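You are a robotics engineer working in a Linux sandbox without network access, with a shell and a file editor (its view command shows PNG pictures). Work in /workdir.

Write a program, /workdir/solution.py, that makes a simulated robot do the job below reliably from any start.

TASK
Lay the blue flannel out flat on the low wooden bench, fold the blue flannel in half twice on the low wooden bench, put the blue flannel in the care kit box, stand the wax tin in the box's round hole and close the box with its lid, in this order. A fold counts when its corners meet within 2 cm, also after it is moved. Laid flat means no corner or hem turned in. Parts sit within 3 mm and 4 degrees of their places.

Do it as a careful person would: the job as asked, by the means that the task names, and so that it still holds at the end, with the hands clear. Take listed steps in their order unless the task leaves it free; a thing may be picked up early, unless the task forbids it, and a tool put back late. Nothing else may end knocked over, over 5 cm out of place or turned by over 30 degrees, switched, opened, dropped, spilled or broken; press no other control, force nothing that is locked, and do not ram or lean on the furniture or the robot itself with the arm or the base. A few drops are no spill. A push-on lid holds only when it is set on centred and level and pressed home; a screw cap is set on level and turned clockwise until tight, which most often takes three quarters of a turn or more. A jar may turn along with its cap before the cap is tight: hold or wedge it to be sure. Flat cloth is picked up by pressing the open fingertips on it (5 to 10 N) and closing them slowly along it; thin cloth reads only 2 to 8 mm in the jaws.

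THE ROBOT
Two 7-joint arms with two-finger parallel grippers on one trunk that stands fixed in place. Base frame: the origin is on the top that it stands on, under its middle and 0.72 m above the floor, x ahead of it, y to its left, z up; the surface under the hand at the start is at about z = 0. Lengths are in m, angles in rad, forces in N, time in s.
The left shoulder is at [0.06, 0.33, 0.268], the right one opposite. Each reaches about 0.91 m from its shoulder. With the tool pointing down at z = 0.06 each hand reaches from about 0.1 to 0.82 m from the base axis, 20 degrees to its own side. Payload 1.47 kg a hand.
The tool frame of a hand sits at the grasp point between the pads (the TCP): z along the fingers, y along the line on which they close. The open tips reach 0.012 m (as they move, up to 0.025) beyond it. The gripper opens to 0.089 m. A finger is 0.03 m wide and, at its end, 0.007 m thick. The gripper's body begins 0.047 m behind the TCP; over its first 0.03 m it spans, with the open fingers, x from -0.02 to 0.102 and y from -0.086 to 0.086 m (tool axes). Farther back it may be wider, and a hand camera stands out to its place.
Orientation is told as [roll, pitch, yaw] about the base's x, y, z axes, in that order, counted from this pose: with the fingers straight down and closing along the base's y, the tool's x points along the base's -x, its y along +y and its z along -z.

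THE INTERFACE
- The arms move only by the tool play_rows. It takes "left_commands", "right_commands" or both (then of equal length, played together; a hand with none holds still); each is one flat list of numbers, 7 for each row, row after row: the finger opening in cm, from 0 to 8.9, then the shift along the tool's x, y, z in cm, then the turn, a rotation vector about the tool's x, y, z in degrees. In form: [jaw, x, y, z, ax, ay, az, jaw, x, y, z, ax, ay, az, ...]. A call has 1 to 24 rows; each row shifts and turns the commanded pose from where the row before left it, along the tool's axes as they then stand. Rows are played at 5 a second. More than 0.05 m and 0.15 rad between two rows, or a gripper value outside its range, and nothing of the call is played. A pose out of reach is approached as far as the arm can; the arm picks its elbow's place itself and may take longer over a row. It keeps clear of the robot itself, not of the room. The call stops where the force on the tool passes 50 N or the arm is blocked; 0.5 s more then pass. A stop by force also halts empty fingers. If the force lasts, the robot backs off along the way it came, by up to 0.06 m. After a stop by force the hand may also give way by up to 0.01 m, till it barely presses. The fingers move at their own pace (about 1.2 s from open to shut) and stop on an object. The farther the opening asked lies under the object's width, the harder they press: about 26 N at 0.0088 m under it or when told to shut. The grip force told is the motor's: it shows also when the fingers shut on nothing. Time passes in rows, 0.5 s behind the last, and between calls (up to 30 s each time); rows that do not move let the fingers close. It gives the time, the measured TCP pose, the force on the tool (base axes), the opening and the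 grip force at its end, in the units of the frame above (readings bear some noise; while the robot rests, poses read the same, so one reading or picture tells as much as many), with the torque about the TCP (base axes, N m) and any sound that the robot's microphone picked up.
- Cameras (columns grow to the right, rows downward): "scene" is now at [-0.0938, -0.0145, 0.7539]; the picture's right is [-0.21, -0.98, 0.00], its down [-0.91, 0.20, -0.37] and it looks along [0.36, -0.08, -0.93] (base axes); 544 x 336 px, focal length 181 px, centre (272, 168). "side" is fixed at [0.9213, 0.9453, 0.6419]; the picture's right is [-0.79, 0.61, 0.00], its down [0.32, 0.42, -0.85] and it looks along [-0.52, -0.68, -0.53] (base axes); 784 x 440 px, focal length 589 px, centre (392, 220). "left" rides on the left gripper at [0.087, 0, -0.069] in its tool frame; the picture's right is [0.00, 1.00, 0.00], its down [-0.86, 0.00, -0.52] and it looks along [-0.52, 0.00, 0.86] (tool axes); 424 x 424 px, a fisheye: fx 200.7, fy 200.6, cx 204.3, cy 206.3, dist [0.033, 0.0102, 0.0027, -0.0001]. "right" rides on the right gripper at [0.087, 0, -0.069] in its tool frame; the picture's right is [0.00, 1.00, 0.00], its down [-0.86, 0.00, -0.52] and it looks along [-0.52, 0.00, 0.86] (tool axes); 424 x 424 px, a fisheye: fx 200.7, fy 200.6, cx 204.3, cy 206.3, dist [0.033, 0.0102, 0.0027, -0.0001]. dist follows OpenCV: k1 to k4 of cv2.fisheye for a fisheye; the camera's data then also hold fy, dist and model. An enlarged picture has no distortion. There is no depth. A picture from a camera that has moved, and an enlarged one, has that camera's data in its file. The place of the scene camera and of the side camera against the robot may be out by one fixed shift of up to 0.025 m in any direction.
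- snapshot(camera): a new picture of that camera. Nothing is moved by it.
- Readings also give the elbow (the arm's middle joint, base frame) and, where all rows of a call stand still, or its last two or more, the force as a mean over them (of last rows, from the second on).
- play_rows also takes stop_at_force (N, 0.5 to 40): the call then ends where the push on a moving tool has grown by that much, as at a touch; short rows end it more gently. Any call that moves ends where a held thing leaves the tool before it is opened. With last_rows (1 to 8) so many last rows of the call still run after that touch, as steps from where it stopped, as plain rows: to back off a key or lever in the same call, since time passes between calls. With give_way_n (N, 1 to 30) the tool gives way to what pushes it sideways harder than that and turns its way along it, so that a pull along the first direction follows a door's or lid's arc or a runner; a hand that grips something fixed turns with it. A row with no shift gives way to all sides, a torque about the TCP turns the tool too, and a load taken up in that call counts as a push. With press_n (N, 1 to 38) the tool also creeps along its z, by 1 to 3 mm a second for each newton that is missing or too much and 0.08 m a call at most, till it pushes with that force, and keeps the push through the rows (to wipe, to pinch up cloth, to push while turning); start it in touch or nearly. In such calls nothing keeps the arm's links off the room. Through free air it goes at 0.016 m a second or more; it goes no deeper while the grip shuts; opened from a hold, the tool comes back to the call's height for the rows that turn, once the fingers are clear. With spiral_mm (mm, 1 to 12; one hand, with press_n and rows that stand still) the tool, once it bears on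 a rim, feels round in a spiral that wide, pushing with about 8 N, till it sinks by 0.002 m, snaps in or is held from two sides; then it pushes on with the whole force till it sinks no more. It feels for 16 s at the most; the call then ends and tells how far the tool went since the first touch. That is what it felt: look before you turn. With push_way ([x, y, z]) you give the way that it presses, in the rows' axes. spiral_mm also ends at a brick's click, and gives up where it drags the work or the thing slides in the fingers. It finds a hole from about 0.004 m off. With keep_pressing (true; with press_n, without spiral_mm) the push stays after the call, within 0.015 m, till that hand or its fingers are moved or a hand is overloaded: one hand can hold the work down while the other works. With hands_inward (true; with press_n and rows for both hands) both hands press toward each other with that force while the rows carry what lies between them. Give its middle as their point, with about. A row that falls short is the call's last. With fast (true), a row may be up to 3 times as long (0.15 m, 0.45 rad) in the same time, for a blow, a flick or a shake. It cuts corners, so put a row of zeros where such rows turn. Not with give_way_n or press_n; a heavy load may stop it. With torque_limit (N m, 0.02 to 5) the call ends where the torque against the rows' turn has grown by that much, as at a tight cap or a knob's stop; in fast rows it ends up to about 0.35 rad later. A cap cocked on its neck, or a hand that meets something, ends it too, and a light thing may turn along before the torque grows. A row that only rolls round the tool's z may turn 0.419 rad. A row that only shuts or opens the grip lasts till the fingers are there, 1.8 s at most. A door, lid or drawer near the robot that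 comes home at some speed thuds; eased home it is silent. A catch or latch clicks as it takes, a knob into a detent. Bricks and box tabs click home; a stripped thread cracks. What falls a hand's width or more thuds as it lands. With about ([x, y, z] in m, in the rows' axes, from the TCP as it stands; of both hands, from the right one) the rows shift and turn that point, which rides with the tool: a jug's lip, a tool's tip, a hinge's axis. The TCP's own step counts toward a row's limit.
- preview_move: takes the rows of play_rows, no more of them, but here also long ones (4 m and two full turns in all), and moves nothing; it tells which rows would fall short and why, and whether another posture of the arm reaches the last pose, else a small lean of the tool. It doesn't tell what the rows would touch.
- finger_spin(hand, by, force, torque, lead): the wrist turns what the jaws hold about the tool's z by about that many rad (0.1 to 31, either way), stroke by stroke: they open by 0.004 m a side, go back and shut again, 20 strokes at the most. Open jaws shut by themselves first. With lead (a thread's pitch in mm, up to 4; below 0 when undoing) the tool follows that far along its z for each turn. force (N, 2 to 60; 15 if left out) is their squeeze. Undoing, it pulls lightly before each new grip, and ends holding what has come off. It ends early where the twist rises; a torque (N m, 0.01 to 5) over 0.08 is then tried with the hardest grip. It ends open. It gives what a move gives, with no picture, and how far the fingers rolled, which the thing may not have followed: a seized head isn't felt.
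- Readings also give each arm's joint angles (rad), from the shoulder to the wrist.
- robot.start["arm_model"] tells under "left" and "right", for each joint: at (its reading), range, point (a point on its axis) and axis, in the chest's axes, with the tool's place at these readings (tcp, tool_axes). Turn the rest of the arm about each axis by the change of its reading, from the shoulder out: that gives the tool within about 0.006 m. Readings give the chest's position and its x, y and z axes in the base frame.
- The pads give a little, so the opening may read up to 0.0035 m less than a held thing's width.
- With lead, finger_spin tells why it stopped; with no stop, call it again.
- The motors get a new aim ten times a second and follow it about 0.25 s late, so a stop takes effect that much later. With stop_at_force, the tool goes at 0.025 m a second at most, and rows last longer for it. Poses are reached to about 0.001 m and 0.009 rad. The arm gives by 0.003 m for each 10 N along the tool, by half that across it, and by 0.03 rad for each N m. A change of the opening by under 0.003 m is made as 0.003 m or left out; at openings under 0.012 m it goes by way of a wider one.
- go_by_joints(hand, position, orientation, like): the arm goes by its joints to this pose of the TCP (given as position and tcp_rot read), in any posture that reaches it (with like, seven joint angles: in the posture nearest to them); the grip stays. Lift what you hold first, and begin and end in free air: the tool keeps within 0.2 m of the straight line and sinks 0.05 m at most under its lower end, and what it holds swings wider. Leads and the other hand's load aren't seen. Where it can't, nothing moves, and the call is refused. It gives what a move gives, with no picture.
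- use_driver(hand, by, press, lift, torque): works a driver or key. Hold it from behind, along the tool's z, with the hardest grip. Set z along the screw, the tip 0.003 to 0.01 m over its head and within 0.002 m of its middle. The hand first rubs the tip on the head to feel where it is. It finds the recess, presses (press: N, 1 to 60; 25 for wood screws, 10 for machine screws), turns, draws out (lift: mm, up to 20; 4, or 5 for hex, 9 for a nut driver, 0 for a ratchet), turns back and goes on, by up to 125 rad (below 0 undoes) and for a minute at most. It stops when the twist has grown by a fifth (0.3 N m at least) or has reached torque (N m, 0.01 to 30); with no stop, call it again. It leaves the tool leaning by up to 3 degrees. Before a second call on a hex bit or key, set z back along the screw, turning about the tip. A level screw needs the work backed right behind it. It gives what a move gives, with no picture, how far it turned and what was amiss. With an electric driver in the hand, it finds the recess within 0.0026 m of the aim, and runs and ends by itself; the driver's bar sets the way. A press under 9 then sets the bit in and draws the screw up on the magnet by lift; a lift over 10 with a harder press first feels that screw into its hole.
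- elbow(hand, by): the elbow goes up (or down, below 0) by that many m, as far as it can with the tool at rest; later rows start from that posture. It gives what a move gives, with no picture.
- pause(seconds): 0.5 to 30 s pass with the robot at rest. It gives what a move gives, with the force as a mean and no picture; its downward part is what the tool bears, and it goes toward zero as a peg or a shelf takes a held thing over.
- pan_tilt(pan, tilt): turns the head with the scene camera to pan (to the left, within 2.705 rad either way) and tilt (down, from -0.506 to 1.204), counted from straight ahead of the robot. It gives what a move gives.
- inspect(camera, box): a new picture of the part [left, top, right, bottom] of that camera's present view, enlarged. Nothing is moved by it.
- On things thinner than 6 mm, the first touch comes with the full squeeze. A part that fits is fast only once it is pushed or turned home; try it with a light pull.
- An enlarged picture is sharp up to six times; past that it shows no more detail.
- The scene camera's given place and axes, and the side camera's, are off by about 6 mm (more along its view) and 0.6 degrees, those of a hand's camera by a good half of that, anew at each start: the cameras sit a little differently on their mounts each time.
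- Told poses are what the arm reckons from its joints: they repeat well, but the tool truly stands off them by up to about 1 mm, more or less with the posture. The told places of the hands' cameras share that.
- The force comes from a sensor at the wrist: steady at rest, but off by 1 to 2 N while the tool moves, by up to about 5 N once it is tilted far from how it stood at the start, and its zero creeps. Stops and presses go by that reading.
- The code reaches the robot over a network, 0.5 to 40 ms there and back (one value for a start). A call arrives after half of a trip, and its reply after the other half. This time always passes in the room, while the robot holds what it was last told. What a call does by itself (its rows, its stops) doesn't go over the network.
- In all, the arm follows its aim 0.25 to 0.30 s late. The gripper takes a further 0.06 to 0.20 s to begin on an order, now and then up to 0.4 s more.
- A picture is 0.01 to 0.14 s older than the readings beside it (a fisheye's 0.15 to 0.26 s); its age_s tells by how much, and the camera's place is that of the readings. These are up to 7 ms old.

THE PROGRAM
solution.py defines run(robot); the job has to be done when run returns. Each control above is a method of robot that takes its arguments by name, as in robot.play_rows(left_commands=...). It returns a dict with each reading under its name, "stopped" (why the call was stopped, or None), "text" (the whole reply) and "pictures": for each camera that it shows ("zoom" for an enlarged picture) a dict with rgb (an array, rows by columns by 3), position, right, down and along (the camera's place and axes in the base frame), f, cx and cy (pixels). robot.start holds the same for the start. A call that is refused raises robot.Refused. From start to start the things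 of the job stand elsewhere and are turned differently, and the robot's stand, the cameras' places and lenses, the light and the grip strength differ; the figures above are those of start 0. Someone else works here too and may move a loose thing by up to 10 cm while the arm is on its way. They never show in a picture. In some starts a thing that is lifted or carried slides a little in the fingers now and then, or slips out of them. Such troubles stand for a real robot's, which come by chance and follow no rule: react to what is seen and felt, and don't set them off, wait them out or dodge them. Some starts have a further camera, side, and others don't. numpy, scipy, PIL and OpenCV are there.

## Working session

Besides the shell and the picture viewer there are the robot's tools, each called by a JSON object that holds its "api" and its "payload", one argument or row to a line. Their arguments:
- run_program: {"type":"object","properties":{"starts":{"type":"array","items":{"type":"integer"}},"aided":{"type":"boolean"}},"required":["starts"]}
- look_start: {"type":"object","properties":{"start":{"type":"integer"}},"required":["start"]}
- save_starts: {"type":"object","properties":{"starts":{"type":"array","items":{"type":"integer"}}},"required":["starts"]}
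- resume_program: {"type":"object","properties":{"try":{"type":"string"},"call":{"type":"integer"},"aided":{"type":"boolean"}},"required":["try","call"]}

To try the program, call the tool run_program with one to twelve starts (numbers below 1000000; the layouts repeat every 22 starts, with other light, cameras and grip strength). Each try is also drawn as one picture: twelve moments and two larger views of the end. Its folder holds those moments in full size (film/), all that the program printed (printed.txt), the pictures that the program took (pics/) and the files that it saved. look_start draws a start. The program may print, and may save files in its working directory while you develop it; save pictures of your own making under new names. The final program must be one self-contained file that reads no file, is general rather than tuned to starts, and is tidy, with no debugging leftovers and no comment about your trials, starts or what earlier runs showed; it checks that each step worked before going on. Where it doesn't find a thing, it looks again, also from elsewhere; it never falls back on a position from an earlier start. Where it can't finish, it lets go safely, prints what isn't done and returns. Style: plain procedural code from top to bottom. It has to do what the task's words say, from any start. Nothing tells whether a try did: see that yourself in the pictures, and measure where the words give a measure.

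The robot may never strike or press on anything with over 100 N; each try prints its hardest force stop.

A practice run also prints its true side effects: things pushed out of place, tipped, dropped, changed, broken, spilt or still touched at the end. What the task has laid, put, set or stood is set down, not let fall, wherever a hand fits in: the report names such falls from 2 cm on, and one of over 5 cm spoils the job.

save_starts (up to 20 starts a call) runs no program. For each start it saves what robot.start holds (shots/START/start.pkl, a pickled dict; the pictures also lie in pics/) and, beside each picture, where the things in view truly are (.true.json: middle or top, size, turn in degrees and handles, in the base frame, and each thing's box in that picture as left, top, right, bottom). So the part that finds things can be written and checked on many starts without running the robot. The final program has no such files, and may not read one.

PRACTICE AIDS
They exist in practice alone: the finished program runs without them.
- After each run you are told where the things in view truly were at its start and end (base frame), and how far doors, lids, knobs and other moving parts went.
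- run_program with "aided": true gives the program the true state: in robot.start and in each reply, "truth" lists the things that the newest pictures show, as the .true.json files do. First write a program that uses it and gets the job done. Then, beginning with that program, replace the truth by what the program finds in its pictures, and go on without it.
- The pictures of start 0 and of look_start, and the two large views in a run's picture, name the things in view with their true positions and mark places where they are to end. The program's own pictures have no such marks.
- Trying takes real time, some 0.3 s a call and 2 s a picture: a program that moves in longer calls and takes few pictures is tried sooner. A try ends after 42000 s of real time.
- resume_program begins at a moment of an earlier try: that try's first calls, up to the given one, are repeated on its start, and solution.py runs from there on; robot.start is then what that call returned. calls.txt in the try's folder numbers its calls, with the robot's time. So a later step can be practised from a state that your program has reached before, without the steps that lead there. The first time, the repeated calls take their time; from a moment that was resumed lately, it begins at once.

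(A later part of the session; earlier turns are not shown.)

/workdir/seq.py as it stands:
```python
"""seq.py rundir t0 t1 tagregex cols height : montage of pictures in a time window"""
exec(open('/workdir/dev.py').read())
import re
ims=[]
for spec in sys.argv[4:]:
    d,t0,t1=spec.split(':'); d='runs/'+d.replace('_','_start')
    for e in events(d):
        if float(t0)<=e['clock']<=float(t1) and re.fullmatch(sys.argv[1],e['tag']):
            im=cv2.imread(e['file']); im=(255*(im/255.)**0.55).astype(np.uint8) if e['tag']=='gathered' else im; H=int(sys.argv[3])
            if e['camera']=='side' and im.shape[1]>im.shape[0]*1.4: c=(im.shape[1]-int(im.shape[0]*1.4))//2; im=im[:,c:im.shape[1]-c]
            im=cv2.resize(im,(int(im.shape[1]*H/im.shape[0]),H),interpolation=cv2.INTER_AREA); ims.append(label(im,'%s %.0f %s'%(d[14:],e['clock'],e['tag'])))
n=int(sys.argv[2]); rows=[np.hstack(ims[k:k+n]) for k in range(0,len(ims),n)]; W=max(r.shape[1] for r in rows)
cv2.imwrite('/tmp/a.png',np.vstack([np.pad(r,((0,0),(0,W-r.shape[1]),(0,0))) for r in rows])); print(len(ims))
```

```bash
cd /workdir && cat f2err.py | head -40; cat st.sh; ./st.sh 064 330 | grep -v "^    " | cut -c1-330 | head -120
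```

```text
# signed corner places after second folds: f2err.py NNN...
exec(open('/workdir/dev.py').read())
import re,ast
for r in sys.argv[1:]:
 for d in sorted(glob.glob(f'runs/{r}_start*'),key=lambda d:int(d.split('start')[1])):
    prev=None; way=None; V=''
    for l in open(d+'/log.txt'):
        if "'bias2'" in l: V=re.search(r"'bias2': [\d.]+",l)[0]
        m=re.search(r'landing \[.*\] way (-?\d+)',l)
        if m: way=heading(np.radians(float(m[1])))
        if 'shape' in l: shape=l.split('shape')[1].strip()
        m=re.search(r'(seen \w+|fold landed|box landed|scoop lifted) true (\[\[.*\]\])',l)
        if not m: continue
        oc=np.array(ast.literal_eval(m[2]))
        if np.linalg.norm(oc[:,None]-oc[None],axis=-1).max()<.07 and way is not None:
            q=oc[:,:2]-oc[:,:2].mean(0)
            w=way if oc[:,0].mean()<.55 else heading(np.pi/4)
            print(d[5:],V[9:],l[1:7],m[1][:11].ljust(11),' '.join('%d:(%3.0f %3.0f z%2.0f)'%(k,-1000*q[k]@w,1000*q[k]@left_of(w),1000*oc[k,2]) for k in range(4)),'max %.0f'%(1000*np.linalg.norm(oc[:,None]-oc[None],axis=-1).max()), shape[-32:] if 'seen' in m[1] else '')
#!/bin/bash
# usage: st.sh NNN [width]
for d in $(ls -d runs/$1_start* | sort -t t -k3 -n); do echo "== ${d#*_}"; sed -n '/STAT/,$p' $d/log.txt | grep -v '^ *$' | grep -v STAT | sed 's/sNone/s-/; s/!! the flannel would not lie as it should/LIMIT/; s/drag0 / /g; s/pair//g' | cut -c1-${2:-230}; done
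== start88
 28s s- a0.28 [ 60 109] o0.28 z56: (l2* r3) tease l2(60,26):70 
 57s s- a0.36 [ 96 106] o0.37 z50: (l2* r3) (60,52)z0.1 l2.8 (60,60)z0.1 r2.8 span257 
 126s s- a0.96 D22/21 [279 280 287 289] o0.95 z15: hem0 301 lx:39/rx:39 
 148s s0 a1.00 D18/21 [287 291 294 295] o0.99 z9: diag 13 in45 pull11.2 
 169s s0 a1.00 D-3/0 [292 292 294 295] o1.00 z8: way-61 turn-15 tip0.35 l2.8/r2.8 sym-128,-130,126,132 l2.8/r2.8 
 212s s1 a0.51 [ 2 11] o0.51 z14: hem l way7 turn-22 tip0.55 l2.8/r4.0 sym128,-135,-133,127 l2.5/r4.3 sym132,-134,-131,131 l2.8/r3.7 sym134,-133,-132,133 l2.8/r3.1 
 305s s- a0.31 [81] o0.29 z30: L186 0(23 -15 z1) 1(20 -28 z1) 2(-35 31 z8) 3(-8 11 z1) !! the flannel doesn't lie neatly
== start89
 32s s- a0.30 [102 116] o0.29 z60: (l2* r3)drag37 tease l2(60,50):70 tease r3(60,30):54 share0.99 
 71s s- a0.43 [125 140 208 212] o0.43 z45: (l2* r3) (60,60)z-0.2 l2.7 (60,60)z-0.4 r2.7 span257 
 142s s- a0.98 D14/14 [270 283 289 290] o0.96 z16: hem0 304 lx:41/rx:41 
 164s s0 a1.00 D21/19 [289 289 292 294] o0.99 z7: diag 13 in45 pull10.7 
 185s s0 a0.99 D-1/-2 [288 290 293 294] o0.99 z7: way-47 turn0 tip0.35 l2.7/r2.7 sym-130,-139,120,130 l2.7/r2.7 
 225s s- a0.53 [15 33] o0.53 z15: !! the flannel doesn't lie neatly
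== start90
 31s s- a0.28 [ 88 100] o0.28 z64: (l2 r3*)drag10 tease l2(48,24):70 tease r3(60,44):58 share0.87 
 69s s- a0.31 [ 90 103] o0.32 z52: (l0* r3)drag82 (60,34)z0.8 l3.9 !! no second corner can be taken 
 144s s- a0.34 [ 69 161 163 181] o0.35 z45: (l2* r3) tease l2(28,16):70 
 169s s- a0.40 [ 74 163 205 235] o0.40 z41: (l2* r3) (28,60)z0.2 l7.4 (46,38)z0.2 r2.7 span257 
 244s s- a0.81 [209 278 284 292] o0.80 z29: (l1* r0) (60,60)z0.6 l2.7 (60,60)z0.3 r2.7 span245 
 314s s- a0.97 D5/7 [277 281 290 296] o0.97 z14: hem0 299 lx:40/rx:40 
 334s s0 a1.00 D10/12 [292 292 293 294] o1.00 z7: diag 13 in45 pull8.5 LIMIT
== start91
 31s s- a0.30 [ 97 108] o0.29 z58: (l2* r3)drag35 tease l2(60,30):70 tease r3(60,18):70 share0.62 
 66s s- a0.33 [117 119] o0.33 z58: (l2* rx)drag207 (32,52)z1.0 l2.7 (lx* r3) (60,56)z-0.4 r2.7 span257 
 157s s- a0.88 D37/35 [259 269 286 288] o0.87 z23: hem0 296 lx:61/rx:61 
 183s s0 a0.99 D19/18 [285 287 292 294] o0.99 z7: diag 13 in45 pull10.3 
 204s s0 a1.00 D2/0 [288 291 293 294] o0.98 z7: way-46 turn0 tip0.35 l2.0/r2.7 sym-129,-139,115,130 !! the fingers got a poor bite 
 251s s- a0.98 D1/-0 [278 286 291 292] o0.97 z10: !! the flannel doesn't lie neatly
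== start92
 32s s- a0.30 [101 109] o0.30 z57: (l2* r3) tease l2(60,50):70 
 61s s- a0.38 [107 113] o0.38 z46: (l2* r3) (60,52)z0.5 l2.8 (60,60)z0.4 r2.8 span257 
 128s s- a0.98 D18/14 [277 286 286 293] o0.98 z15: hem0 303 lx:42/rx:42 
 151s s0 a1.00 D17/16 [286 288 293 295] o0.97 z8: diag 13 in45 pull9.5 
 171s s0 a1.01 D1/-0 [289 293 295 295] o1.00 z7: way-53 turn-7 tip0.35 l2.8/r2.8 sym-130,-126,115,131 l2.8/r2.8 
 210s s1 a0.52 [3 6] o0.51 z12: hem l way4 turn-30 tip0.55 l2.4/r4.0 sym132,-125,-132,128 l3.6/r4.8 sym129,-119,-124,125 l3.6/r4.4 
 284s s2 a0.26 [16] o0.26 z24: L159 0(6 4 z4) 1(-1 1 z2) 2(-9 1 z1) 3(4 -6 z8) even-20 far70 l7.6 
 302s s2 a0.27 [16] o0.26 z22: L156 0(6 2 z4) 1(-0 1 z2) 2(-8 3 z1) 3(2 -6 z8) l6.4 
 328s s3 a0.25 [10] o0.26 z29: L151 0(2 3 z9) 1(-2 1 z8) 2(-1 2 z6) 3(0 -7 z12)
== start93
 32s s- a0.28 [ 76 111] o0.28 z54: (l2* r3)drag34 tease r3(60,32):46 
 70s s- a0.31 [ 50 112] o0.30 z55: (l2* r3) (60,48)z0.3 l3.0 (52,60)z-0.6 r3.0 span245 
 136s s- a0.98 D23/16 [281 282 284 289] o0.96 z15: hem0 294 lx:37/rx:37 
 157s s0 a1.00 D21/20 [286 292 294 295] o0.99 z8: diag 13 in45 pull11.0 
 177s s0 a1.01 D0/-0 [291 293 295 295] o0.98 z6: way-53 turn-7 tip0.35 l3.0/r2.2 sym-128,-139,118,132 l3.0/r2.2 
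 218s s- a0.54 [16 31] o0.54 z15: !! the flannel doesn't lie neatly
== start94
 34s s- a0.35 [ 89 111] o0.35 z52: (l2* rx)drag193 tease l2(60,30):70 
 62s s- a0.32 [ 89 111] o0.32 z53: (l2* rx)drag140 tease l2(28,52):70 
 90s s- a0.37 [101 103] o0.37 z46: (l2* rx)drag121 (36,60)z-0.3 l2.7 (lx* r3) (40,60)z0.1 r2.7 span245 
 176s s- a0.81 [201 274 284 285] o0.81 z23: (l1* r0) (60,60)z0.5 l2.7 (60,60)z0.3 r2.7 span245 
 242s s- a0.93 D20/21 [260 274 284 293] o0.92 z23: hem0 292 lx:54/rx:40 
 262s s0 a1.01 D13/16 [290 292 293 294] o1.00 z10: diag 13 in45 pull9.5 
 280s s0 a0.98 D-7/-6 [286 288 290 290] o0.97 z9: way-49 turn-7 tip0.35 UNDER l2.7/r2.7 sym-128,-131,124,129 l2.7/r2.7 
 321s s1 a0.51 [3 4] o0.51 z11: hem l way-4 turn-45 tip0.55 l2.7/r3.2 sym132,-130,-129,129 l2.7/r4.1 sym141,-141,-134,134 l1.9/r4.3 sym138,-137,-133,131 !! the fingers got a poor bite 
 422s s- a0.48 [7 9] o0.48 z24: !! the flannel doesn't lie neatly
== start95
 31s s- a0.28 [ 73 106] o0.28 z55: (l2* r3) tease l2(60,26):70 
 59s s- a0.35 [ 87 106] o0.36 z50: (l2* r3) (60,40)z0.0 l2.7 (60,60)z0.3 r2.4 span257 
 126s s- a0.97 D18/19 [277 284 287 289] o0.95 z15: hem0 299 lx:41/rx:41 
 147s s0 a1.00 D21/22 [286 289 293 294] o0.99 z6: diag 13 in45 pull11.5 
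 168s s0 a1.00 D1/-1 [289 291 293 295] o0.98 z7: way-53 turn-7 tip0.35 l2.7/r3.2 sym-128,-132,126,131 l2.7/r2.7 
 208s s1 a0.52 [4 4] o0.51 z9: hem l way13 turn-22 tip0.55 l3.2/r4.1 sym130,-131,-132,125 l4.4/r4.1 sym125,-131,-133,119 l4.4/r4.1 
 276s s2 a0.28 [22] o0.27 z27: L168 0(8 1 z2) 1(2 -4 z1) 2(-13 9 z4) 3(3 -6 z8) even-20 far120 l6.5 
 298s s2 a0.28 [25] o0.27 z21: L166 0(8 -0 z2) 1(3 -2 z1) 2(-11 12 z4) 3(-0 -10 z8) l10.4 
 324s s3 a0.27 [32] o0.27 z37: L160 0(9 3 z7) 1(6 1 z6) 2(-8 14 z6) 3(-6 -18 z13)
== start96
 32s s- a0.33 [ 95 110] o0.33 z54: (l2* r3) tease l2(60,30):58 
 61s s- a0.37 [108 115] o0.37 z52: (l2* r3) (60,38)z0.5 l2.7 (60,60)z-0.1 r2.7 span262 
 136s s- a0.89 [237 278 280 293] o0.88 z28: hem0 292 lx:79/rx:63 
 164s s- a0.99 D33/23 [286 286 287 292] o0.98 z11: diag 13 in45 pull11.8 
 184s s- a1.00 D9/0 [284 286 292 293] o0.98 z11: hem1 293 lx:0/rx:29 
 203s s- a1.00 D12/3 [283 287 291 294] o0.99 z11: diag 1x in45 pull5.5 
 223s s- a1.00 D11/1 [285 287 290 291] o0.99 z11: way-51 turn-7 tip0.35 l2.7/r2.7 sym-131,-140,118,122 l2.7/r2.7 
 264s s- a0.53 [27 31] o0.53 z15: !! the flannel doesn't lie neatly
== start97
 30s s- a0.30 [ 95 109] o0.30 z62: (l2* r3)drag24 tease l2(38,32):70 
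 59s s- a0.36 [106 108] o0.36 z47: (l2* r3) (60,56)z0.3 l2.4 (60,60)z-0.5 r2.4 span257 
 121s s- a0.97 D20/18 [273 285 287 293] o0.96 z13: hem0 300 lx:31/rx:46 
 147s s0 a0.99 D22/20 [286 287 293 296] o0.99 z7: diag 13 in45 pull10.9 
 166s s0 a1.01 D2/1 [291 293 294 294] o0.99 z8: diag 13 in45 pull4.9 
 187s s0 a1.00 D-2/-3 [290 292 293 294] o0.98 z8: way-50 turn-7 tip0.35 l2.9/r2.9 sym-129,-132,125,131 l2.9/r2.9 
 227s s1 a0.52 [1 4] o0.51 z12: hem l way-5 turn-45 tip0.55 l4.0/r4.0 sym129,-132,-130,129 l2.9/r4.0 
 273s s- a0.29 [42] o0.28 z31: L176 0(17 -9 z2) 1(12 -10 z1) 2(-19 13 z2) 3(-9 6 z5) !! the flannel doesn't lie neatly
== start98
 28s s- a0.33 [ 96 108] o0.32 z53: (l2 r3*) tease l2(44,36):70 tease r3(60,46):70 share0.50 
 66s s- a0.35 [109 114] o0.34 z47: (l2* r3) (52,42)z-0.9 l11.8 (60,44)z-0.5 r2.3 span237 
 127s s- a0.85 D23/24 [252 274 287 292] o0.84 z31: hem0 281 lx:63/rx:63 
 150s s- a0.95 D22/24 [273 289 292 295] o0.95 z18: hem1 275 lx:40/rx:40 
 171s s0 a1.00 D13/15 [290 293 294 295] o0.99 z7: diag 13 in45 pull9.3 
 190s s0 a0.99 D-2/-1 [291 293 293 294] o0.98 z7: way-64 turn-15 tip0.35 l3.0/r2.7 sym-129,-133,124,131 l2.7/r2.7 
 229s s1 a0.52 [2 5] o0.51 z11: hem l way3 turn-22 tip0.55 l4.6/r4.2 sym131,-133,-132,128 l4.6/r4.2 
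 273s s2 a0.27 [16] o0.27 z22: L158 0(5 2 z2) 1(4 -5 z1) 2(-9 4 z2) 3(0 -2 z8) even-20 far120 l7.6 
 290s s2 a0.27 [14] o0.27 z18: L157 0(5 0 z3) 1(3 -4 z1) 2(-7 6 z2) 3(-1 -2 z8) l10.3 
 316s s3 a0.26 [20] o0.26 z32: L158 0(7 -0 z8) 1(7 -4 z7) 2(-2 4 z7) 3(-12 -0 z13)
== start99
 33s s- a0.30 [ 78 107] o0.30 z55: (l2* r3) tease l2(60,34):70 
 61s s- a0.38 [103 105] o0.38 z47: (l2* r3) (60,60)z-0.4 l2.9 (60,60)z0.4 r2.9 span257 
 134s s- a0.98 D22/14 [280 286 286 293] o0.97 z15: hem0 304 lx:40/rx:40 
 156s s0 a1.00 D17/15 [286 289 293 296] o1.00 z7: diag 13 in45 pull9.4 
 175s s0 a1.02 D4/2 [291 295 295 296] o0.99 z7: diag 13 in45 pull5.0 
 194s s0 a1.01 D-1/-5 [290 293 294 296] o0.99 z8: way-60 turn-15 tip0.35 l3.2/r2.5 sym-130,-132,126,131 l2.9/r2.5 
 235s s1 a0.52 [2 5] o0.52 z11: hem l way-7 turn-38 tip0.55 l4.7/r3.6 sym131,-133,-132,130 l4.7/r3.6 
 273s s2 a0.27 [16] o0.26 z22: L156 0(6 3 z2) 1(1 -3 z1) 2(-9 -2 z1) 3(1 2 z9) even15 far100 l5.1 
 292s s2 a0.26 [25] o0.26 z24: L156 0(5 8 z3) 1(1 3 z2) 2(-7 5 z1) 3(1 -16 z9) l5.5 
 318s s3 a0.26 [28] o0.26 z30: L155 0(5 4 z9) 1(1 4 z7) 2(-3 9 z7) 3(-4 -17 z14)
```

```bash
cd /workdir && for n in 041 042 049 050 051 052 054 055 057 058; do d=$(ls -d runs/${n}_start* | head -1); echo "=== $d"; grep -n "V.update" $d/solution.py | cut -c1-330 | tail -2; sed -n '/STAT/,$p' $d/log.txt | grep -v '^ *$' | cut -c1-260 | tail -7; done
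```

```text
=== runs/041_start0
=== runs/042_start1
=== runs/049_start1
=== runs/050_start2
=== runs/051_start13
2215:    V.update({"in": 0.025, "lean": 0.3, "after": 0.05, "g": 0.045, "lifts": (0.001, 0.02, 0.035, 0.05), "pitch": 0.0, "press": 6, "draw": 0.007})
2216:    V.update({})
[ 266.9  1932] STAT way13 turn-22 tip0.55 r4.0 gap56 gap52 gap49 gap46 l5.6 sym127,-120,-121,122 l3.6/r3.6 
 267s s2 a0.28 [26] o0.27 z21: 0(5 2 z3) 1(2 -3 z2) 2(-11 11 z2) 3(4 -10 z6)
=== runs/052_start13
2216:    V.update({"in": 0.025, "lean": 0.3, "after": 0.05, "g": 0.045, "lifts": (0.001, 0.02, 0.035, 0.05), "pitch": 0.0, "press": 6, "z": 0.007, "draw": 0.007})
2217:    V.update({"in":0.018,"lean":0.2,"after":0.05,"g":0.045,"lifts":(0.001,0.015,0.03),"press":0,"z":0.004})
[ 272.0   755] STAT way13 turn-22 tip0.55 r4.0 gap51 gap48 gap46 sym133,-133,-134,128 l4.4/r4.0 
 272s s2 a0.27 [12] o0.27 z17: 0(5 3 z3) 1(3 -4 z1) 2(-6 0 z1) 3(-2 1 z7)
=== runs/054_start13
2186:    V.update({"in": 0.010, "drag": 0, "roll": 0.15, "low": 0.03, "tip": 0.55, "draw": 0.007, "box": 0})
2187:    V.update({})
[ 252.4   500] STAT hem l way13 turn-22 tip0.55 l4.4/r3.6 sym132,-131,-133,128 l4.4/r3.2 
    top [135 133 133 126] 
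    landed [131 126 117 126] 
 252s s2 a0.27 [14] o0.27 z17: 0(6 3 z3) 1(1 -5 z2) 2(-8 1 z1) 3(1 1 z8)
=== runs/055_start13
2215:    V.update({"in": 0.010, "drag": 0, "roll": 0.15, "low": 0.0125, "tip": 0.55, "draw": 0.007, "box": 1, "iron": 1, "iron z": 0.005, "spy": 1})
2216:    V.update({})
    landed [136 131 123 132] z29 F0.9 
    before [137 132 124 133] z25 F0.4 
    down [134 132 124 127] z24 F0.5 
    stroked [134 132 124 128] z24 F0.4 
    ironed [134 132 124 128] z24 F0.2 
 255s s2 a0.28 [11] o0.26 z24: 0(5 2 z4) 1(3 -3 z2) 2(-6 -1 z1) 3(-1 1 z8) l6.4 l3.6 l3.6 
 277s s2 a0.25 [9] o0.26 z23: 0(3 1 z10) 1(1 -2 z8) 2(1 1 z6) 3(-4 -0 z13)
=== runs/057_start13
2213:    V.update({"in": 0.010, "drag": 0.008, "steps": 1, "roll": 0.15, "low": 0.0125, "tip": 0.55, "draw": 0.007, "box": 1, "iron": 0, "iron z": 0.005, "spy": 1})
2214:    V.update({})
    z112 [61 59 50 58] z131 F0.0 
    z75 [100  97  79  96] z94 F0.5 
    z24 [130 127 112 126] z41 F0.4 
    landed [134 132 119 128] z29 F1.3 
    ironed [135 133 120 129] z22 F0.1 
 252s sNone a0.27 [16] o0.26 z22: 0(6 4 z2) 1(3 -7 z1) 2(-9 3 z1) 3(-0 -1 z8) l5.2 l3.6 l3.6 
 271s s2 a0.25 [11] o0.26 z29: 0(3 3 z8) 1(2 -5 z8) 2(2 1 z7) 3(-6 1 z12)
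=== runs/058_start13
2204:    V.update({"in": 0.010, "drag": 0.008, "rub": 0.018, "rub n": 3, "roll": 0.15, "low": 0.0125, "tip": 0.55, "draw": 0.007, "box": 1, "iron": 0, "iron z": 0.005, "spy": 1})
2205:    V.update({})
    top [133 131 132 123] 
    landed [136 133 118 131] z29 F1.1 
    pressed [137 133 118 131] z25 F2.7 
    rubbed [124 121 106 117] z24 F6.5 
    left [125 122 107 119] z22 F-0.3 
 257s s2 a0.27 [17] o0.26 z22: 0(6 2 z2) 1(4 -3 z1) 2(-11 2 z1) 3(1 -1 z8) l3.6 l3.2 l3.2 
 280s s2 a0.26 [8] o0.26 z23: 0(3 1 z9) 1(1 -4 z8) 2(1 3 z7) 3(-4 -0 z12)sed: can't read runs/041_start0/log.txt: No such file or directory
sed: can't read runs/042_start1/log.txt: No such file or directory
sed: can't read runs/049_start1/log.txt: No such file or directory
sed: can't read runs/050_start2/log.txt: No such file or directory
```

```bash
cd /workdir && python3 seq.py "gathered" 6 250 064_88:230:999 064_92:230:999 064_94:340:999 064_95:230:999 064_97:230:999 064_98:240:999 064_99:240:999
```

```text
13
```

View /tmp/a.png

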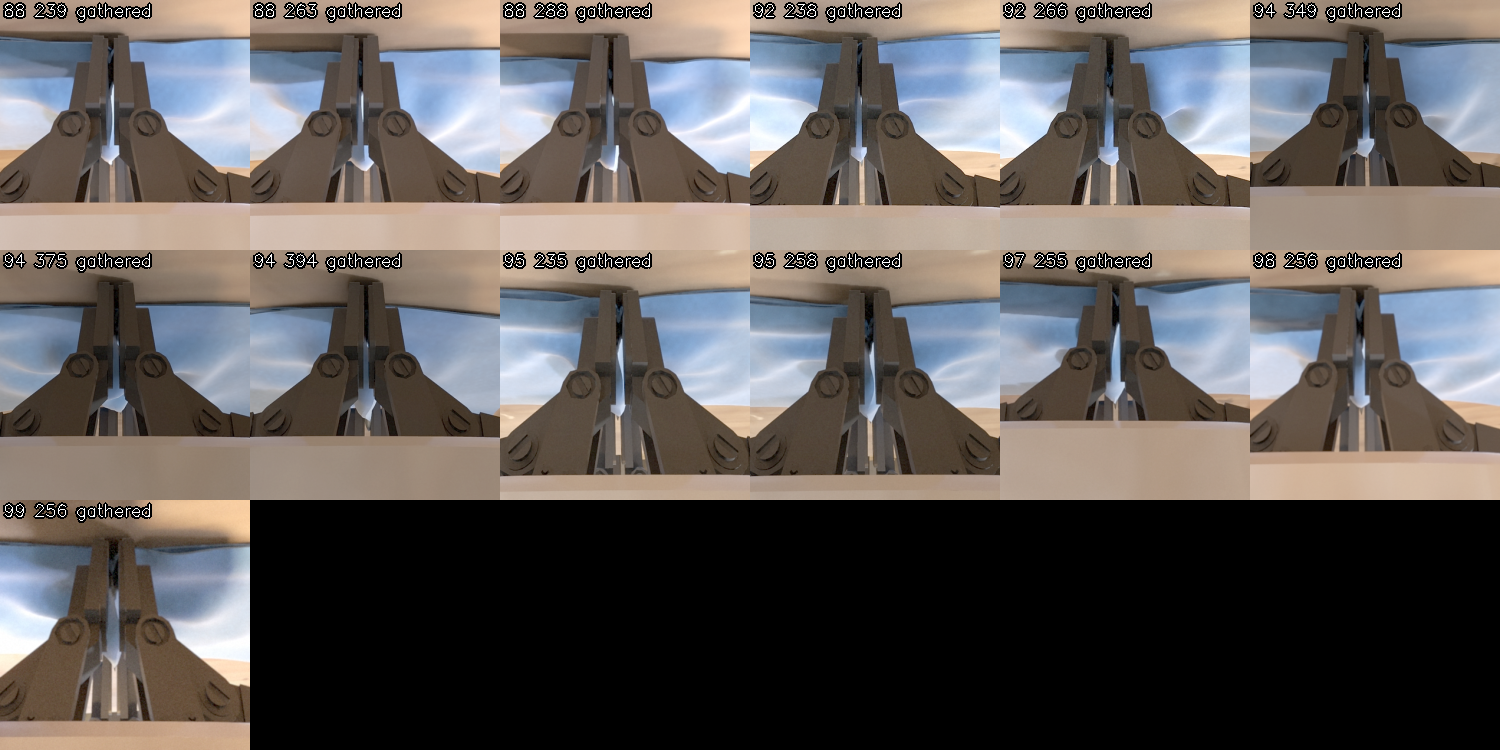

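```bash
cd /workdir && ./st.sh 053 300 | grep -E "==|hem [lr]|s2|s3|neatly|gap" | cut -c1-260; sed -n '/^def take_double/,/^def fold_first/p' src_053/clothact.py; cat src/l6.py | sed -n 1,45p
```

```text
== start26
 186s s1 a0.52 [1 4] o0.51 z11: hem l way8 turn-30 tip0.55 r4.3 l4.9 sym129,-117,-119,122 l4.1/r4.1 
 236s s2 a0.28 [27] o0.27 z26: 0(9 1 z1) 1(8 -9 z1) 2(-14 6 z1) 3(-3 2 z7) dress5  F-0.5 
 250s s2 a0.28 [27] o0.27 z25: 0(8 1 z1) 1(8 -10 z1) 2(-14 5 z1) 3(-2 3 z5) l4.1 l3.5 l3.5 
 280s s2 a0.26 [20] o0.27 z35: 0(8 2 z7) 1(8 -8 z6) 2(-7 4 z9) 3(-9 2 z11) dress4  F-0.8 LIMIT
== start27
== start28
== start29
 203s s1 a0.53 [1 3] o0.52 z7: hem l way11 turn-22 tip0.55 r4.4 l2.4 sym145,-142,-133,134 l4.4 sym132,-130,-119,121 l4.4/r4.4 
== start30
 231s s1 a0.52 [ 6 12] o0.51 z13: hem l way8 turn-30 tip0.55 r2.8 l2.8 sym137,-147,-134,129 l4.0 sym119,-133,-118,110 l4.0/r2.8 
== start31
 209s s1 a0.52 [1 6] o0.51 z11: hem l way6 turn-30 tip0.55 r4.0 l4.4 sym135,-131,-131,133 l4.4/r4.0 
 260s s2 a0.28 [17] o0.27 z22: 0(5 1 z2) 1(4 -7 z1) 2(-8 5 z1) 3(-1 1 z7) dress5  F0.0 
 274s s2 a0.28 [18] o0.27 z20: 0(5 1 z2) 1(4 -8 z1) 2(-9 5 z1) 3(-0 2 z5) l8.0 l4.0 l4.0 
 300s s2 a0.26 [12] o0.25 z19: 0(2 1 z9) 1(1 -4 z7) 2(-4 6 z6) 3(1 -3 z13) dress5  F-0.2 LIMIT
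== start32
 272s s1 a0.52 [2 2] o0.51 z12: hem l way2 turn-30 tip0.55 r3.2 l2.9 sym145,-145,-131,132 l3.5 sym131,-131,-119,117 l3.5/r3.2 
== start33
 215s s1 a0.52 [2 4] o0.51 z10: hem l way10 turn-22 tip0.55 r4.4 l2.7 sym143,-140,-134,134 l4.4 sym131,-124,-115,120 l4.4/r4.4 
== start34
 239s s1 a0.53 [4 7] o0.51 z12: hem l way10 turn-22 tip0.55 r2.8 l3.8 sym135,-129,-119,132 l3.8/r2.8 
== start35
 215s s1 a0.52 [2 4] o0.51 z10: hem l way12 turn-22 tip0.55 r3.6 l5.6 sym134,-133,-132,130 l5.2/r3.2 
 258s s2 a0.27 [16] o0.27 z16: 0(4 4 z2) 1(5 -7 z1) 2(-10 -1 z1) 3(0 4 z6) dress5  F0.2 
 271s s2 a0.27 [16] o0.27 z16: 0(5 4 z2) 1(5 -7 z1) 2(-10 -1 z1) 3(-0 5 z5) l10.1 l3.2 l4.0 
 299s s2 a0.27 [20] o0.27 z29: 0(7 4 z8) 1(6 -5 z7) 2(-2 -4 z6) 3(-11 5 z11) dress4  F0.1 LIMIT
== start36
 205s s1 a0.52 [2 4] o0.51 z10: hem l way3 turn-38 tip0.55 r3.6 l4.0 sym134,-131,-117,132 l4.0/r3.2 
== start37
 257s s1 a0.52 [2 4] o0.52 z11: hem l way9 turn-15 tip0.55 r4.7 l4.3 sym135,-129,-117,132 l4.0/r4.3 
def take_double(grips, hem_hand):
    """At the hems a gather would leave the lower layer behind. So one hand gathers the crease and raises both layers into a
    ridge, and the other shuts on the end of that ridge, just clear of the bench."""
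    crease_hand = other(hem_hand)
    outward = unit(grips[hem_hand][:2] - grips[crease_hand][:2])
    bite = changed(grips[hem_hand], z=V["z"] + 0.003, toward=0.2 * outward)
    gather({crease_hand: grips[crease_hand]})
    held = measured(crease_hand)
    for lift in (V["lift"], V["lift"] + 0.012)[:2 * (0.0018 < width(crease_hand) < 0.009)]:
        must(move({crease_hand: changed(held, xy=held[:2] + (0.116 - np.sqrt(0.116**2 - (lift + 0.017) ** 2)) * outward, z=held[2] + lift)}, step=0.01))
        come_down({hem_hand: bite})
        TAG[0] = "take down"; picture(hem_hand, (130, 150, 290, 310))
        shut(hem_hand, bite)
        note_gather(grips, hem_hand)
        if 0.0031 < width(hem_hand) < 0.009:
            return must(move({hem_hand: changed(grips[hem_hand], z=0.03, jaw=0), crease_hand: changed(held, z=0.03)}, step=0.01))
        must(move({hem_hand: bite}, rest=2))
    must(move({crease_hand: changed(held, z=0.007)}, step=0.01))
    let_go(HANDS, 0.045, 7)
    raise Trouble("the fingers got a poor bite")


def fold_first(view):

def fold_tent(view):
    crease, hem = (edge_toward(view, sign * AT["creases"][0])[0] for sign in (1, -1))
    middle, across = (crease + hem) / 2, unit(hem - crease)
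    hem_hand = "left" if second_room(middle, across) > second_room(middle, -across) else "right"
    crease_hand = other(hem_hand)
    grips = {hem_hand: pose(hem - V["in"] * across, 0.012, angle_of(-across), 0.045, V["after"] * across),
             crease_hand: pose(crease + 0.017 * across, 0.012, angle_of(across), 0.045, -0.25 * across)}
    plan = fold_plan(grips, 0.0034, 0.55, lambda middle, way, turn: before_box(middle, way))
    paths = plan["paths"]
    grips = {hand: path[0] for hand, path in paths.items()}
    bite = changed(grips[hem_hand], toward=V["lean"] * across, jaw=V["g"], z=V["z"] + 0.015 * V["lean"])
    travel({hem_hand: changed(bite, z=0.1), crease_hand: changed(grips[crease_hand], z=0.1)})
    must(move({hem_hand: changed(bite, z=0.045)}, jaw_step=0.02))
    gather({crease_hand: grips[crease_hand]})
    held = measured(crease_hand)
    for h in V["lifts"]:
        draw = 0.116 - np.sqrt(0.116**2 - (h + 0.017) ** 2)
        up = changed(tipped(held, -across, V["pitch"] * h / V["lifts"][-1]), xy=held[:2] + draw * across, z=held[2] + h)
        STAT.append("gap%.0f" % (1000 * hands_gap(*((bite, up) if hem_hand == "left" else (up, bite)))))
        must(move({crease_hand: up}, step=0.01))
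        TAG[0] = "take tent %.0f" % (1000 * h); picture(hem_hand, (130, 110, 290, 270))
        spy("fold tent", np.r_[middle, 0.02], 0.13)
    if V["press"]:
        gather({hem_hand: bite}, V["press"])
    else:
        come_down({hem_hand: bite})
        TAG[0] = "take down"; picture(hem_hand, (130, 150, 290, 310))
        must(move({hem_hand: changed(bite, jaw=0)}, jaw_step=0.009, rest=3))
    note_gather(grips, hem_hand)
    spy("fold pinched", np.r_[middle, 0.02], 0.13)
    must(move({hem_hand: changed(grips[hem_hand], z=held[2] + h, jaw=0), crease_hand: changed(held, z=held[2] + h)}, step=0.01))
    AT["flannel"], AT["creases"] = plan["middle"], [spun(AT["creases"][0], plan["turn"]), plan["way"]]
    must(move({hand: path[1:4] for hand, path in paths.items()}, step=0.025, rest=2))
    note_bite(paths)
    TAG[0] = "gathered"; picture(hem_hand, (110, 150, 310, 350))
    spy("fold top", np.mean([path[3][:3] for path in paths.values()], 0) - [0, 0, 0.06], 0.18)
    must(move({hand: path[4:] for hand, path in paths.items()}, step=0.02))
    spy("fold landed", np.r_[plan["middle"], 0.01], 0.15)
    leave_crease(HANDS, plan["way"], 0.0355, 0.006, 0.036)
    spy("fold left", np.r_[plan["middle"], 0.01], 0.15)


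def run(robot):
    restore(robot)
```

```bash
cd /workdir && for n in 024 025 026 027 030 031 034 035 036 041 042; do d=$(ls -d runs/${n}_start* | head -1); echo "=== $d $(ls $d | tr '\n' ' ' | cut -c1-80)"; [ -f $d/log.txt ] && sed -n '/STAT/,$p' $d/log.txt | grep -v '^ *$' | cut -c1-300 | tail -5; done; sed -n 1,40p src/l5.py
```

```text
=== runs/024_start18 calls.txt events.pkl film film.png log.txt moves.txt pics printed.txt solution.p
=== runs/025_start18 calls.txt events.pkl film film.png log.txt moves.txt pics printed.txt solution.p
=== runs/026_start18 calls.txt events.pkl film film.png log.txt moves.txt pics printed.txt solution.p
=== runs/027_start18 calls.txt events.pkl film film.png log.txt moves.txt pics printed.txt solution.p
=== runs/030_start0 calls.txt film film.png printed.txt solution.py 
=== runs/031_start4 calls.txt film film.png printed.txt solution.py 
=== runs/034_start4 calls.txt events.pkl film film.png log.txt moves.txt pics printed.txt solution.p
[ 222.6  1644] STAT way8 turn-30 r4.1 l7.5 sym127,-154,-163,119 l7.2/r4.1 
 223s sNone a0.28 [48] o0.28 z21:
=== runs/035_start4 calls.txt events.pkl film film.png log.txt moves.txt pics printed.txt solution.p
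[ 216.8   530] STAT way23 turn-15 sym125,-120,-127,119 sym129,-120,-125,124 l2.9/r4.3 sym129,-116,-119,120 l2.9/r4.3 
 217s sNone a0.28 [32] o0.27 z23:
=== runs/036_start4 calls.txt events.pkl film film.png log.txt moves.txt pics printed.txt solution.p
[ 215.2   508] STAT way15 turn-22 l4.9/r4.3 sym125,-116,-120,116 l4.3/r4.3 
 215s s2 a0.28 [24] o0.27 z25:
=== runs/041_start0 calls.txt film film.png pics printed.txt solution.py 
=== runs/042_start1 calls.txt film film.png pics printed.txt solution.py 

def fold_necked(view):
    crease, hem = (edge_toward(view, sign * AT["creases"][0], V["u"] * left_of(AT["creases"][0]))[0] for sign in (1, -1))
    middle, across = (crease + hem) / 2, unit(hem - crease)
    hem_hand = "left" if second_room(middle, across) > second_room(middle, -across) else "right"
    ends = {hem_hand: hem, other(hem_hand): crease}
    grips = side_by_side(ends, unit(ends["left"] - ends["right"]))
    lean = V["lean"]
    grips[other(hem_hand)][6] = V["crease"]
    flat = changed(grips[hem_hand], xy=hem + (0.015 - V["over"]) * across, z=0.008, jaw=V["open"], toward=V["lean0"] * across)
    grips[hem_hand] = changed(flat, xy=hem + (0.015 * np.cos(lean) - V["depth"]) * across, z=0.0025 + 0.015 * np.sin(lean), toward=lean * across)
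    thick, tip, hang = 0.0034, V["tip"], (SIDE - V["open"]) / 2
    landing = ((hang + 0.08, hang + 0.029, 0), (hang - 0.01, hang - 0.015, 0.3 * tip), (0.025, 0.019 + thick, tip), (0, 0.008 + thick, tip))
    middle, way, turn = landing_place(grips, landing, before_box)
    pivot, crease, paths = (grips["left"][:2] + grips["right"][:2]) / 2, middle + (CREASE - (V["open"] - 0.045) / 2) * way, {}
    for hand, grip in grips.items():
        higher = (0.015 * np.sin(lean) - 0.0037) * (hand == hem_hand)
        down = [tipped(changed(carried(grip, pivot, crease - behind * way, turn), z=z + higher, jaw=0), way, t) for behind, z, t in landing]
        top = changed(grip, z=down[0][2], jaw=0)
        paths[hand] = np.array([flat if hand == hem_hand else grip, grip, top, carried(top, pivot, (pivot + crease - landing[0][0] * way) / 2, turn / 2)] + down)
    paths = best_turns(paths)
    if paths is None:
        raise Trouble("the hands have no room to fold")
    log("fold paths", paths, way_gap(paths["left"], paths["right"]))
    STAT.append("way%.0f turn%.0f" % (np.degrees(angle_of(way)), np.degrees(turn)))
    travel({hand: changed(path[0], z=0.1) for hand, path in paths.items()})
    grips = {hand: path[0] for hand, path in paths.items()}
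    come_down({hand: with_opening(grip, grip[6]) for hand, grip in grips.items()})
    level = levelled(grips)
    rows = round(V["open"] / 0.01)
    squeeze({hand: [with_opening(grip, jaw) for jaw in (*np.linspace(grip[6], 0.013, rows), 0)] for hand, grip in level.items()}, 7)
    note_gather(grips, hem_hand)
    if width(hem_hand) > 0.0075:
        spy("fold ridge", np.r_[hem, 0.02], 0.1)
        neck = changed(paths[hem_hand][1], jaw=V["gap"])
        must(move({hem_hand: [changed(measured(hem_hand), z=0.005), changed(measured(hem_hand), z=0.006, jaw=V["gap"]), neck]}, turn=0.1))
        must(move({hem_hand: changed(neck, jaw=0)}, rest=2))
        for _ in range(2):
            if ROBOT[hem_hand + "_grasp_force"] < 15:
                call("pause", seconds=0.6)
```

```bash
cd /workdir && grep -l "def probe" runs/*/solution.py | cut -d/ -f2 | cut -c1-3 | uniq -c; ./st.sh 048 200 | grep -E "==|  P c|hem [lr] lower" | head -90
```

```text
     12 044
     12 045
== start1
== start2
== start3
== start4
== start5
== start8
== start9
== start10
== start11
== start13
== start16
== start19
```

```bash
cd /workdir && (./st.sh 044 120; ./st.sh 045 120) | grep -E "  P c" | grep " W" | sed 's/^ *P //; s/l[0-9.]*\/r[0-9.]* //' | sort -k2,3 | cut -c1-100 | head -110
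```

```text
c-4 in10 p11 st3 g45 dr6 W11.6 z2.4 low13 top13 len275 
c-4 in10 p11 st3 g45 dr6 W11.6 z3.1 low19 top21 len266 
c-4 in10 p11 st3 g51 dr0 W11.5 z2.3 low22 top21 len279 
c-4 in10 p11 st9 g45 dr0 W10.8 z2.6 low23 top24 len264 
c-8 in10 p11 st3 g45 dr6 W8.1 z4.1 low35 top39 len273 
c-8 in10 p11 st3 g51 dr0 W11.5 z2.7 low20 top23 len269 
c-8 in10 p11 st3 g51 dr0 W11.6 z2.5 low20 top27 len263 
c-8 in10 p11 st3 g51 dr0 W3.9 z2.7 low20 top23 len257 
c-8 in10 p11 st9 g51 dr6 W10.5 z2.6 low20 top21 len269 
c0 in10 p11 st3 g45 dr6 W11.2 z2.7 low27 top28 len270 
c0 in10 p11 st3 g45 dr6 W2.7 z2.4 low32 top38 len288 
c0 in10 p11 st9 g45 dr0 W3.6 z2.4 low32 top36 len293 
c0 in10 p11 st9 g45 dr0 W5.2 z2.3 low30 top34 len291 
c0 in10 p11 st9 g51 dr6 W10.0 z2.7 low17 top16 len262 
c0 in10 p11 st9 g51 dr6 W4.3 z2.5 low35 top35 len285 
c4 in10 p11 st3 g51 dr0 W11.6 z2.7 low24 top24 len277 
c4 in10 p11 st9 g45 dr0 W11.3 z3.3 low16 top15 len266 
c4 in10 p11 st9 g45 dr0 W6.8 z2.6 low17 top18 len278 
c4 in10 p11 st9 g51 dr6 W11.5 z2.7 low20 top20 len284 
c4 in10 p11 st9 g51 dr6 W2.4 z2.5 low18 top19 len266 
c8 in10 p11 st3 g45 dr6 W10.4 z2.4 low15 top18 len268 
c8 in10 p11 st3 g51 dr0 W2.8 z2.9 low36 top37 len275 
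c8 in10 p11 st9 g51 dr6 W11.6 z3.0 low28 top27 len263 
c-8 in10 p22 st3 g45 dr0 W11.6 z2.3 low14 top17 len266 
c-8 in10 p22 st3 g45 dr0 W22.1 z3.0 low13 top14 len277 
c-8 in10 p22 st3 g45 dr0 W4.7 z1.9 low21 top24 len277 
c-8 in10 p22 st3 g51 dr6 W11.1 z2.5 low17 top16 len263 
c-8 in10 p22 st3 g51 dr6 W4.0 z2.0 low25 top27 len263 
c-8 in10 p22 st3 g51 dr6 W8.5 z2.9 low33 top37 len276 
c-8 in10 p22 st9 g45 dr6 W3.5 z2.1 low32 top34 len280 
c-8 in10 p22 st9 g51 dr0 W6.0 z2.2 low30 top30 len249 
c0 in10 p22 st3 g51 dr6 W5.9 z2.5 low35 top37 len291 
c0 in10 p22 st9 g45 dr6 W2.8 z1.8 low36 top37 len291 
c0 in10 p22 st9 g51 dr0 W11.7 z2.6 low9 top13 len283 
c4 in10 p22 st3 g45 dr0 W11.6 z2.5 low18 top20 len278 
c4 in10 p22 st9 g51 dr0 W11.5 z2.3 low19 top22 len277 
c8 in10 p22 st3 g51 dr6 W11.6 z2.5 low43 top44 len265 
c8 in10 p22 st3 g51 dr6 W3.2 z2.3 low26 top26 len260 
c8 in10 p22 st9 g45 dr6 W11.5 z2.6 low12 top14 len257 
c8 in10 p22 st9 g51 dr0 W10.9 z2.1 low18 top18 len273 
c8 in10 p22 st9 g51 dr0 W7.5 z2.3 low18 top17 len271 
c-4 in25 p11 st3 g51 dr6 W12.0 z2.7 low17 top20 len271 
c-8 in25 p11 st3 g45 dr0 W3.8 z2.4 low17 top22 len279 
c-8 in25 p11 st3 g45 dr0 W8.7 z4.2 low12 top20 len266 
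c-8 in25 p11 st3 g51 dr6 W11.3 z2.5 low15 top18 len273 
c-8 in25 p11 st3 g51 dr6 W11.5 z2.7 low19 top21 len277 
c-8 in25 p11 st3 g51 dr6 W6.0 z2.2 low36 top46 len276 
c-8 in25 p11 st9 g45 dr6 W4.0 z2.2 low17 top18 len277 
c-8 in25 p11 st9 g51 dr0 W11.9 z3.4 low10 top18 len267 
c-8 in25 p11 st9 g51 dr0 W4.8 z2.2 low33 top33 len277 
c0 in25 p11 st3 g45 dr0 W4.0 z2.0 low24 top28 len260 
c0 in25 p11 st3 g45 dr0 W4.0 z2.3 low33 top37 len289 
c0 in25 p11 st3 g51 dr6 W5.2 z2.3 low36 top46 len295 
c0 in25 p11 st9 g45 dr6 W10.4 z3.1 low27 top28 len246 
c0 in25 p11 st9 g45 dr6 W11.6 z2.7 low8 top8 len280 
c0 in25 p11 st9 g45 dr6 W4.0 z2.2 low19 top19 len276 
c0 in25 p11 st9 g45 dr6 W4.3 z2.3 low28 top29 len256 
c4 in25 p11 st3 g45 dr0 W11.1 z2.8 low11 top13 len265 
c4 in25 p11 st3 g45 dr0 W11.5 z2.5 low17 top19 len262 
c4 in25 p11 st9 g51 dr0 W4.0 z2.3 low24 top29 len268 
c8 in25 p11 st3 g51 dr6 W4.5 z2.9 low43 top53 len262 
c8 in25 p11 st9 g51 dr0 W11.2 z2.5 low18 top18 len276 
c-4 in25 p22 st3 g45 dr6 W2.4 z1.9 low24 top24 len260 
c-4 in25 p22 st3 g51 dr0 W11.9 z2.4 low33 top35 len275 
c-4 in25 p22 st9 g45 dr0 W4.0 z2.1 low18 top18 len262 
c-4 in25 p22 st9 g45 dr0 W4.9 z2.1 low27 top27 len270 
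c-4 in25 p22 st9 g51 dr6 W11.5 z2.3 low23 top21 len274 
c-4 in25 p22 st9 g51 dr6 W12.0 z2.4 low13 top17 len274 
c-4 in25 p22 st9 g51 dr6 W4.4 z2.4 low38 top39 len263 
c-8 in25 p22 st3 g45 dr6 W4.0 z1.9 low19 top25 len274 
c-8 in25 p22 st3 g45 dr6 W6.8 z2.2 low19 top21 len260 
c-8 in25 p22 st9 g51 dr6 W12.4 z2.2 low22 top26 len269 
c0 in25 p22 st3 g45 dr6 W11.3 z2.4 low25 top24 len269 
c0 in25 p22 st3 g45 dr6 W2.3 z2.2 low35 top41 len287 
c0 in25 p22 st3 g51 dr0 W11.5 z2.4 low18 top20 len275 
c0 in25 p22 st3 g51 dr0 W3.9 z2.4 low29 top30 len275 
c0 in25 p22 st3 g51 dr0 W4.3 z2.4 low36 top36 len294 
c0 in25 p22 st9 g45 dr0 W3.2 z2.1 low34 top38 len291 
c0 in25 p22 st9 g51 dr6 W6.4 z3.0 low56 top59 len276 
c4 in25 p22 st3 g45 dr6 W3.6 z2.0 low18 top19 len266 
c4 in25 p22 st9 g51 dr6 W12.0 z2.6 low20 top23 len269 
c8 in25 p22 st9 g45 dr0 W2.7 z2.0 low27 top31 len281 
c8 in25 p22 st9 g45 dr0 W2.8 z1.6 low31 top36 len278 
c8 in25 p22 st9 g45 dr0 W3.6 z2.1 low30 top31 len269 
```

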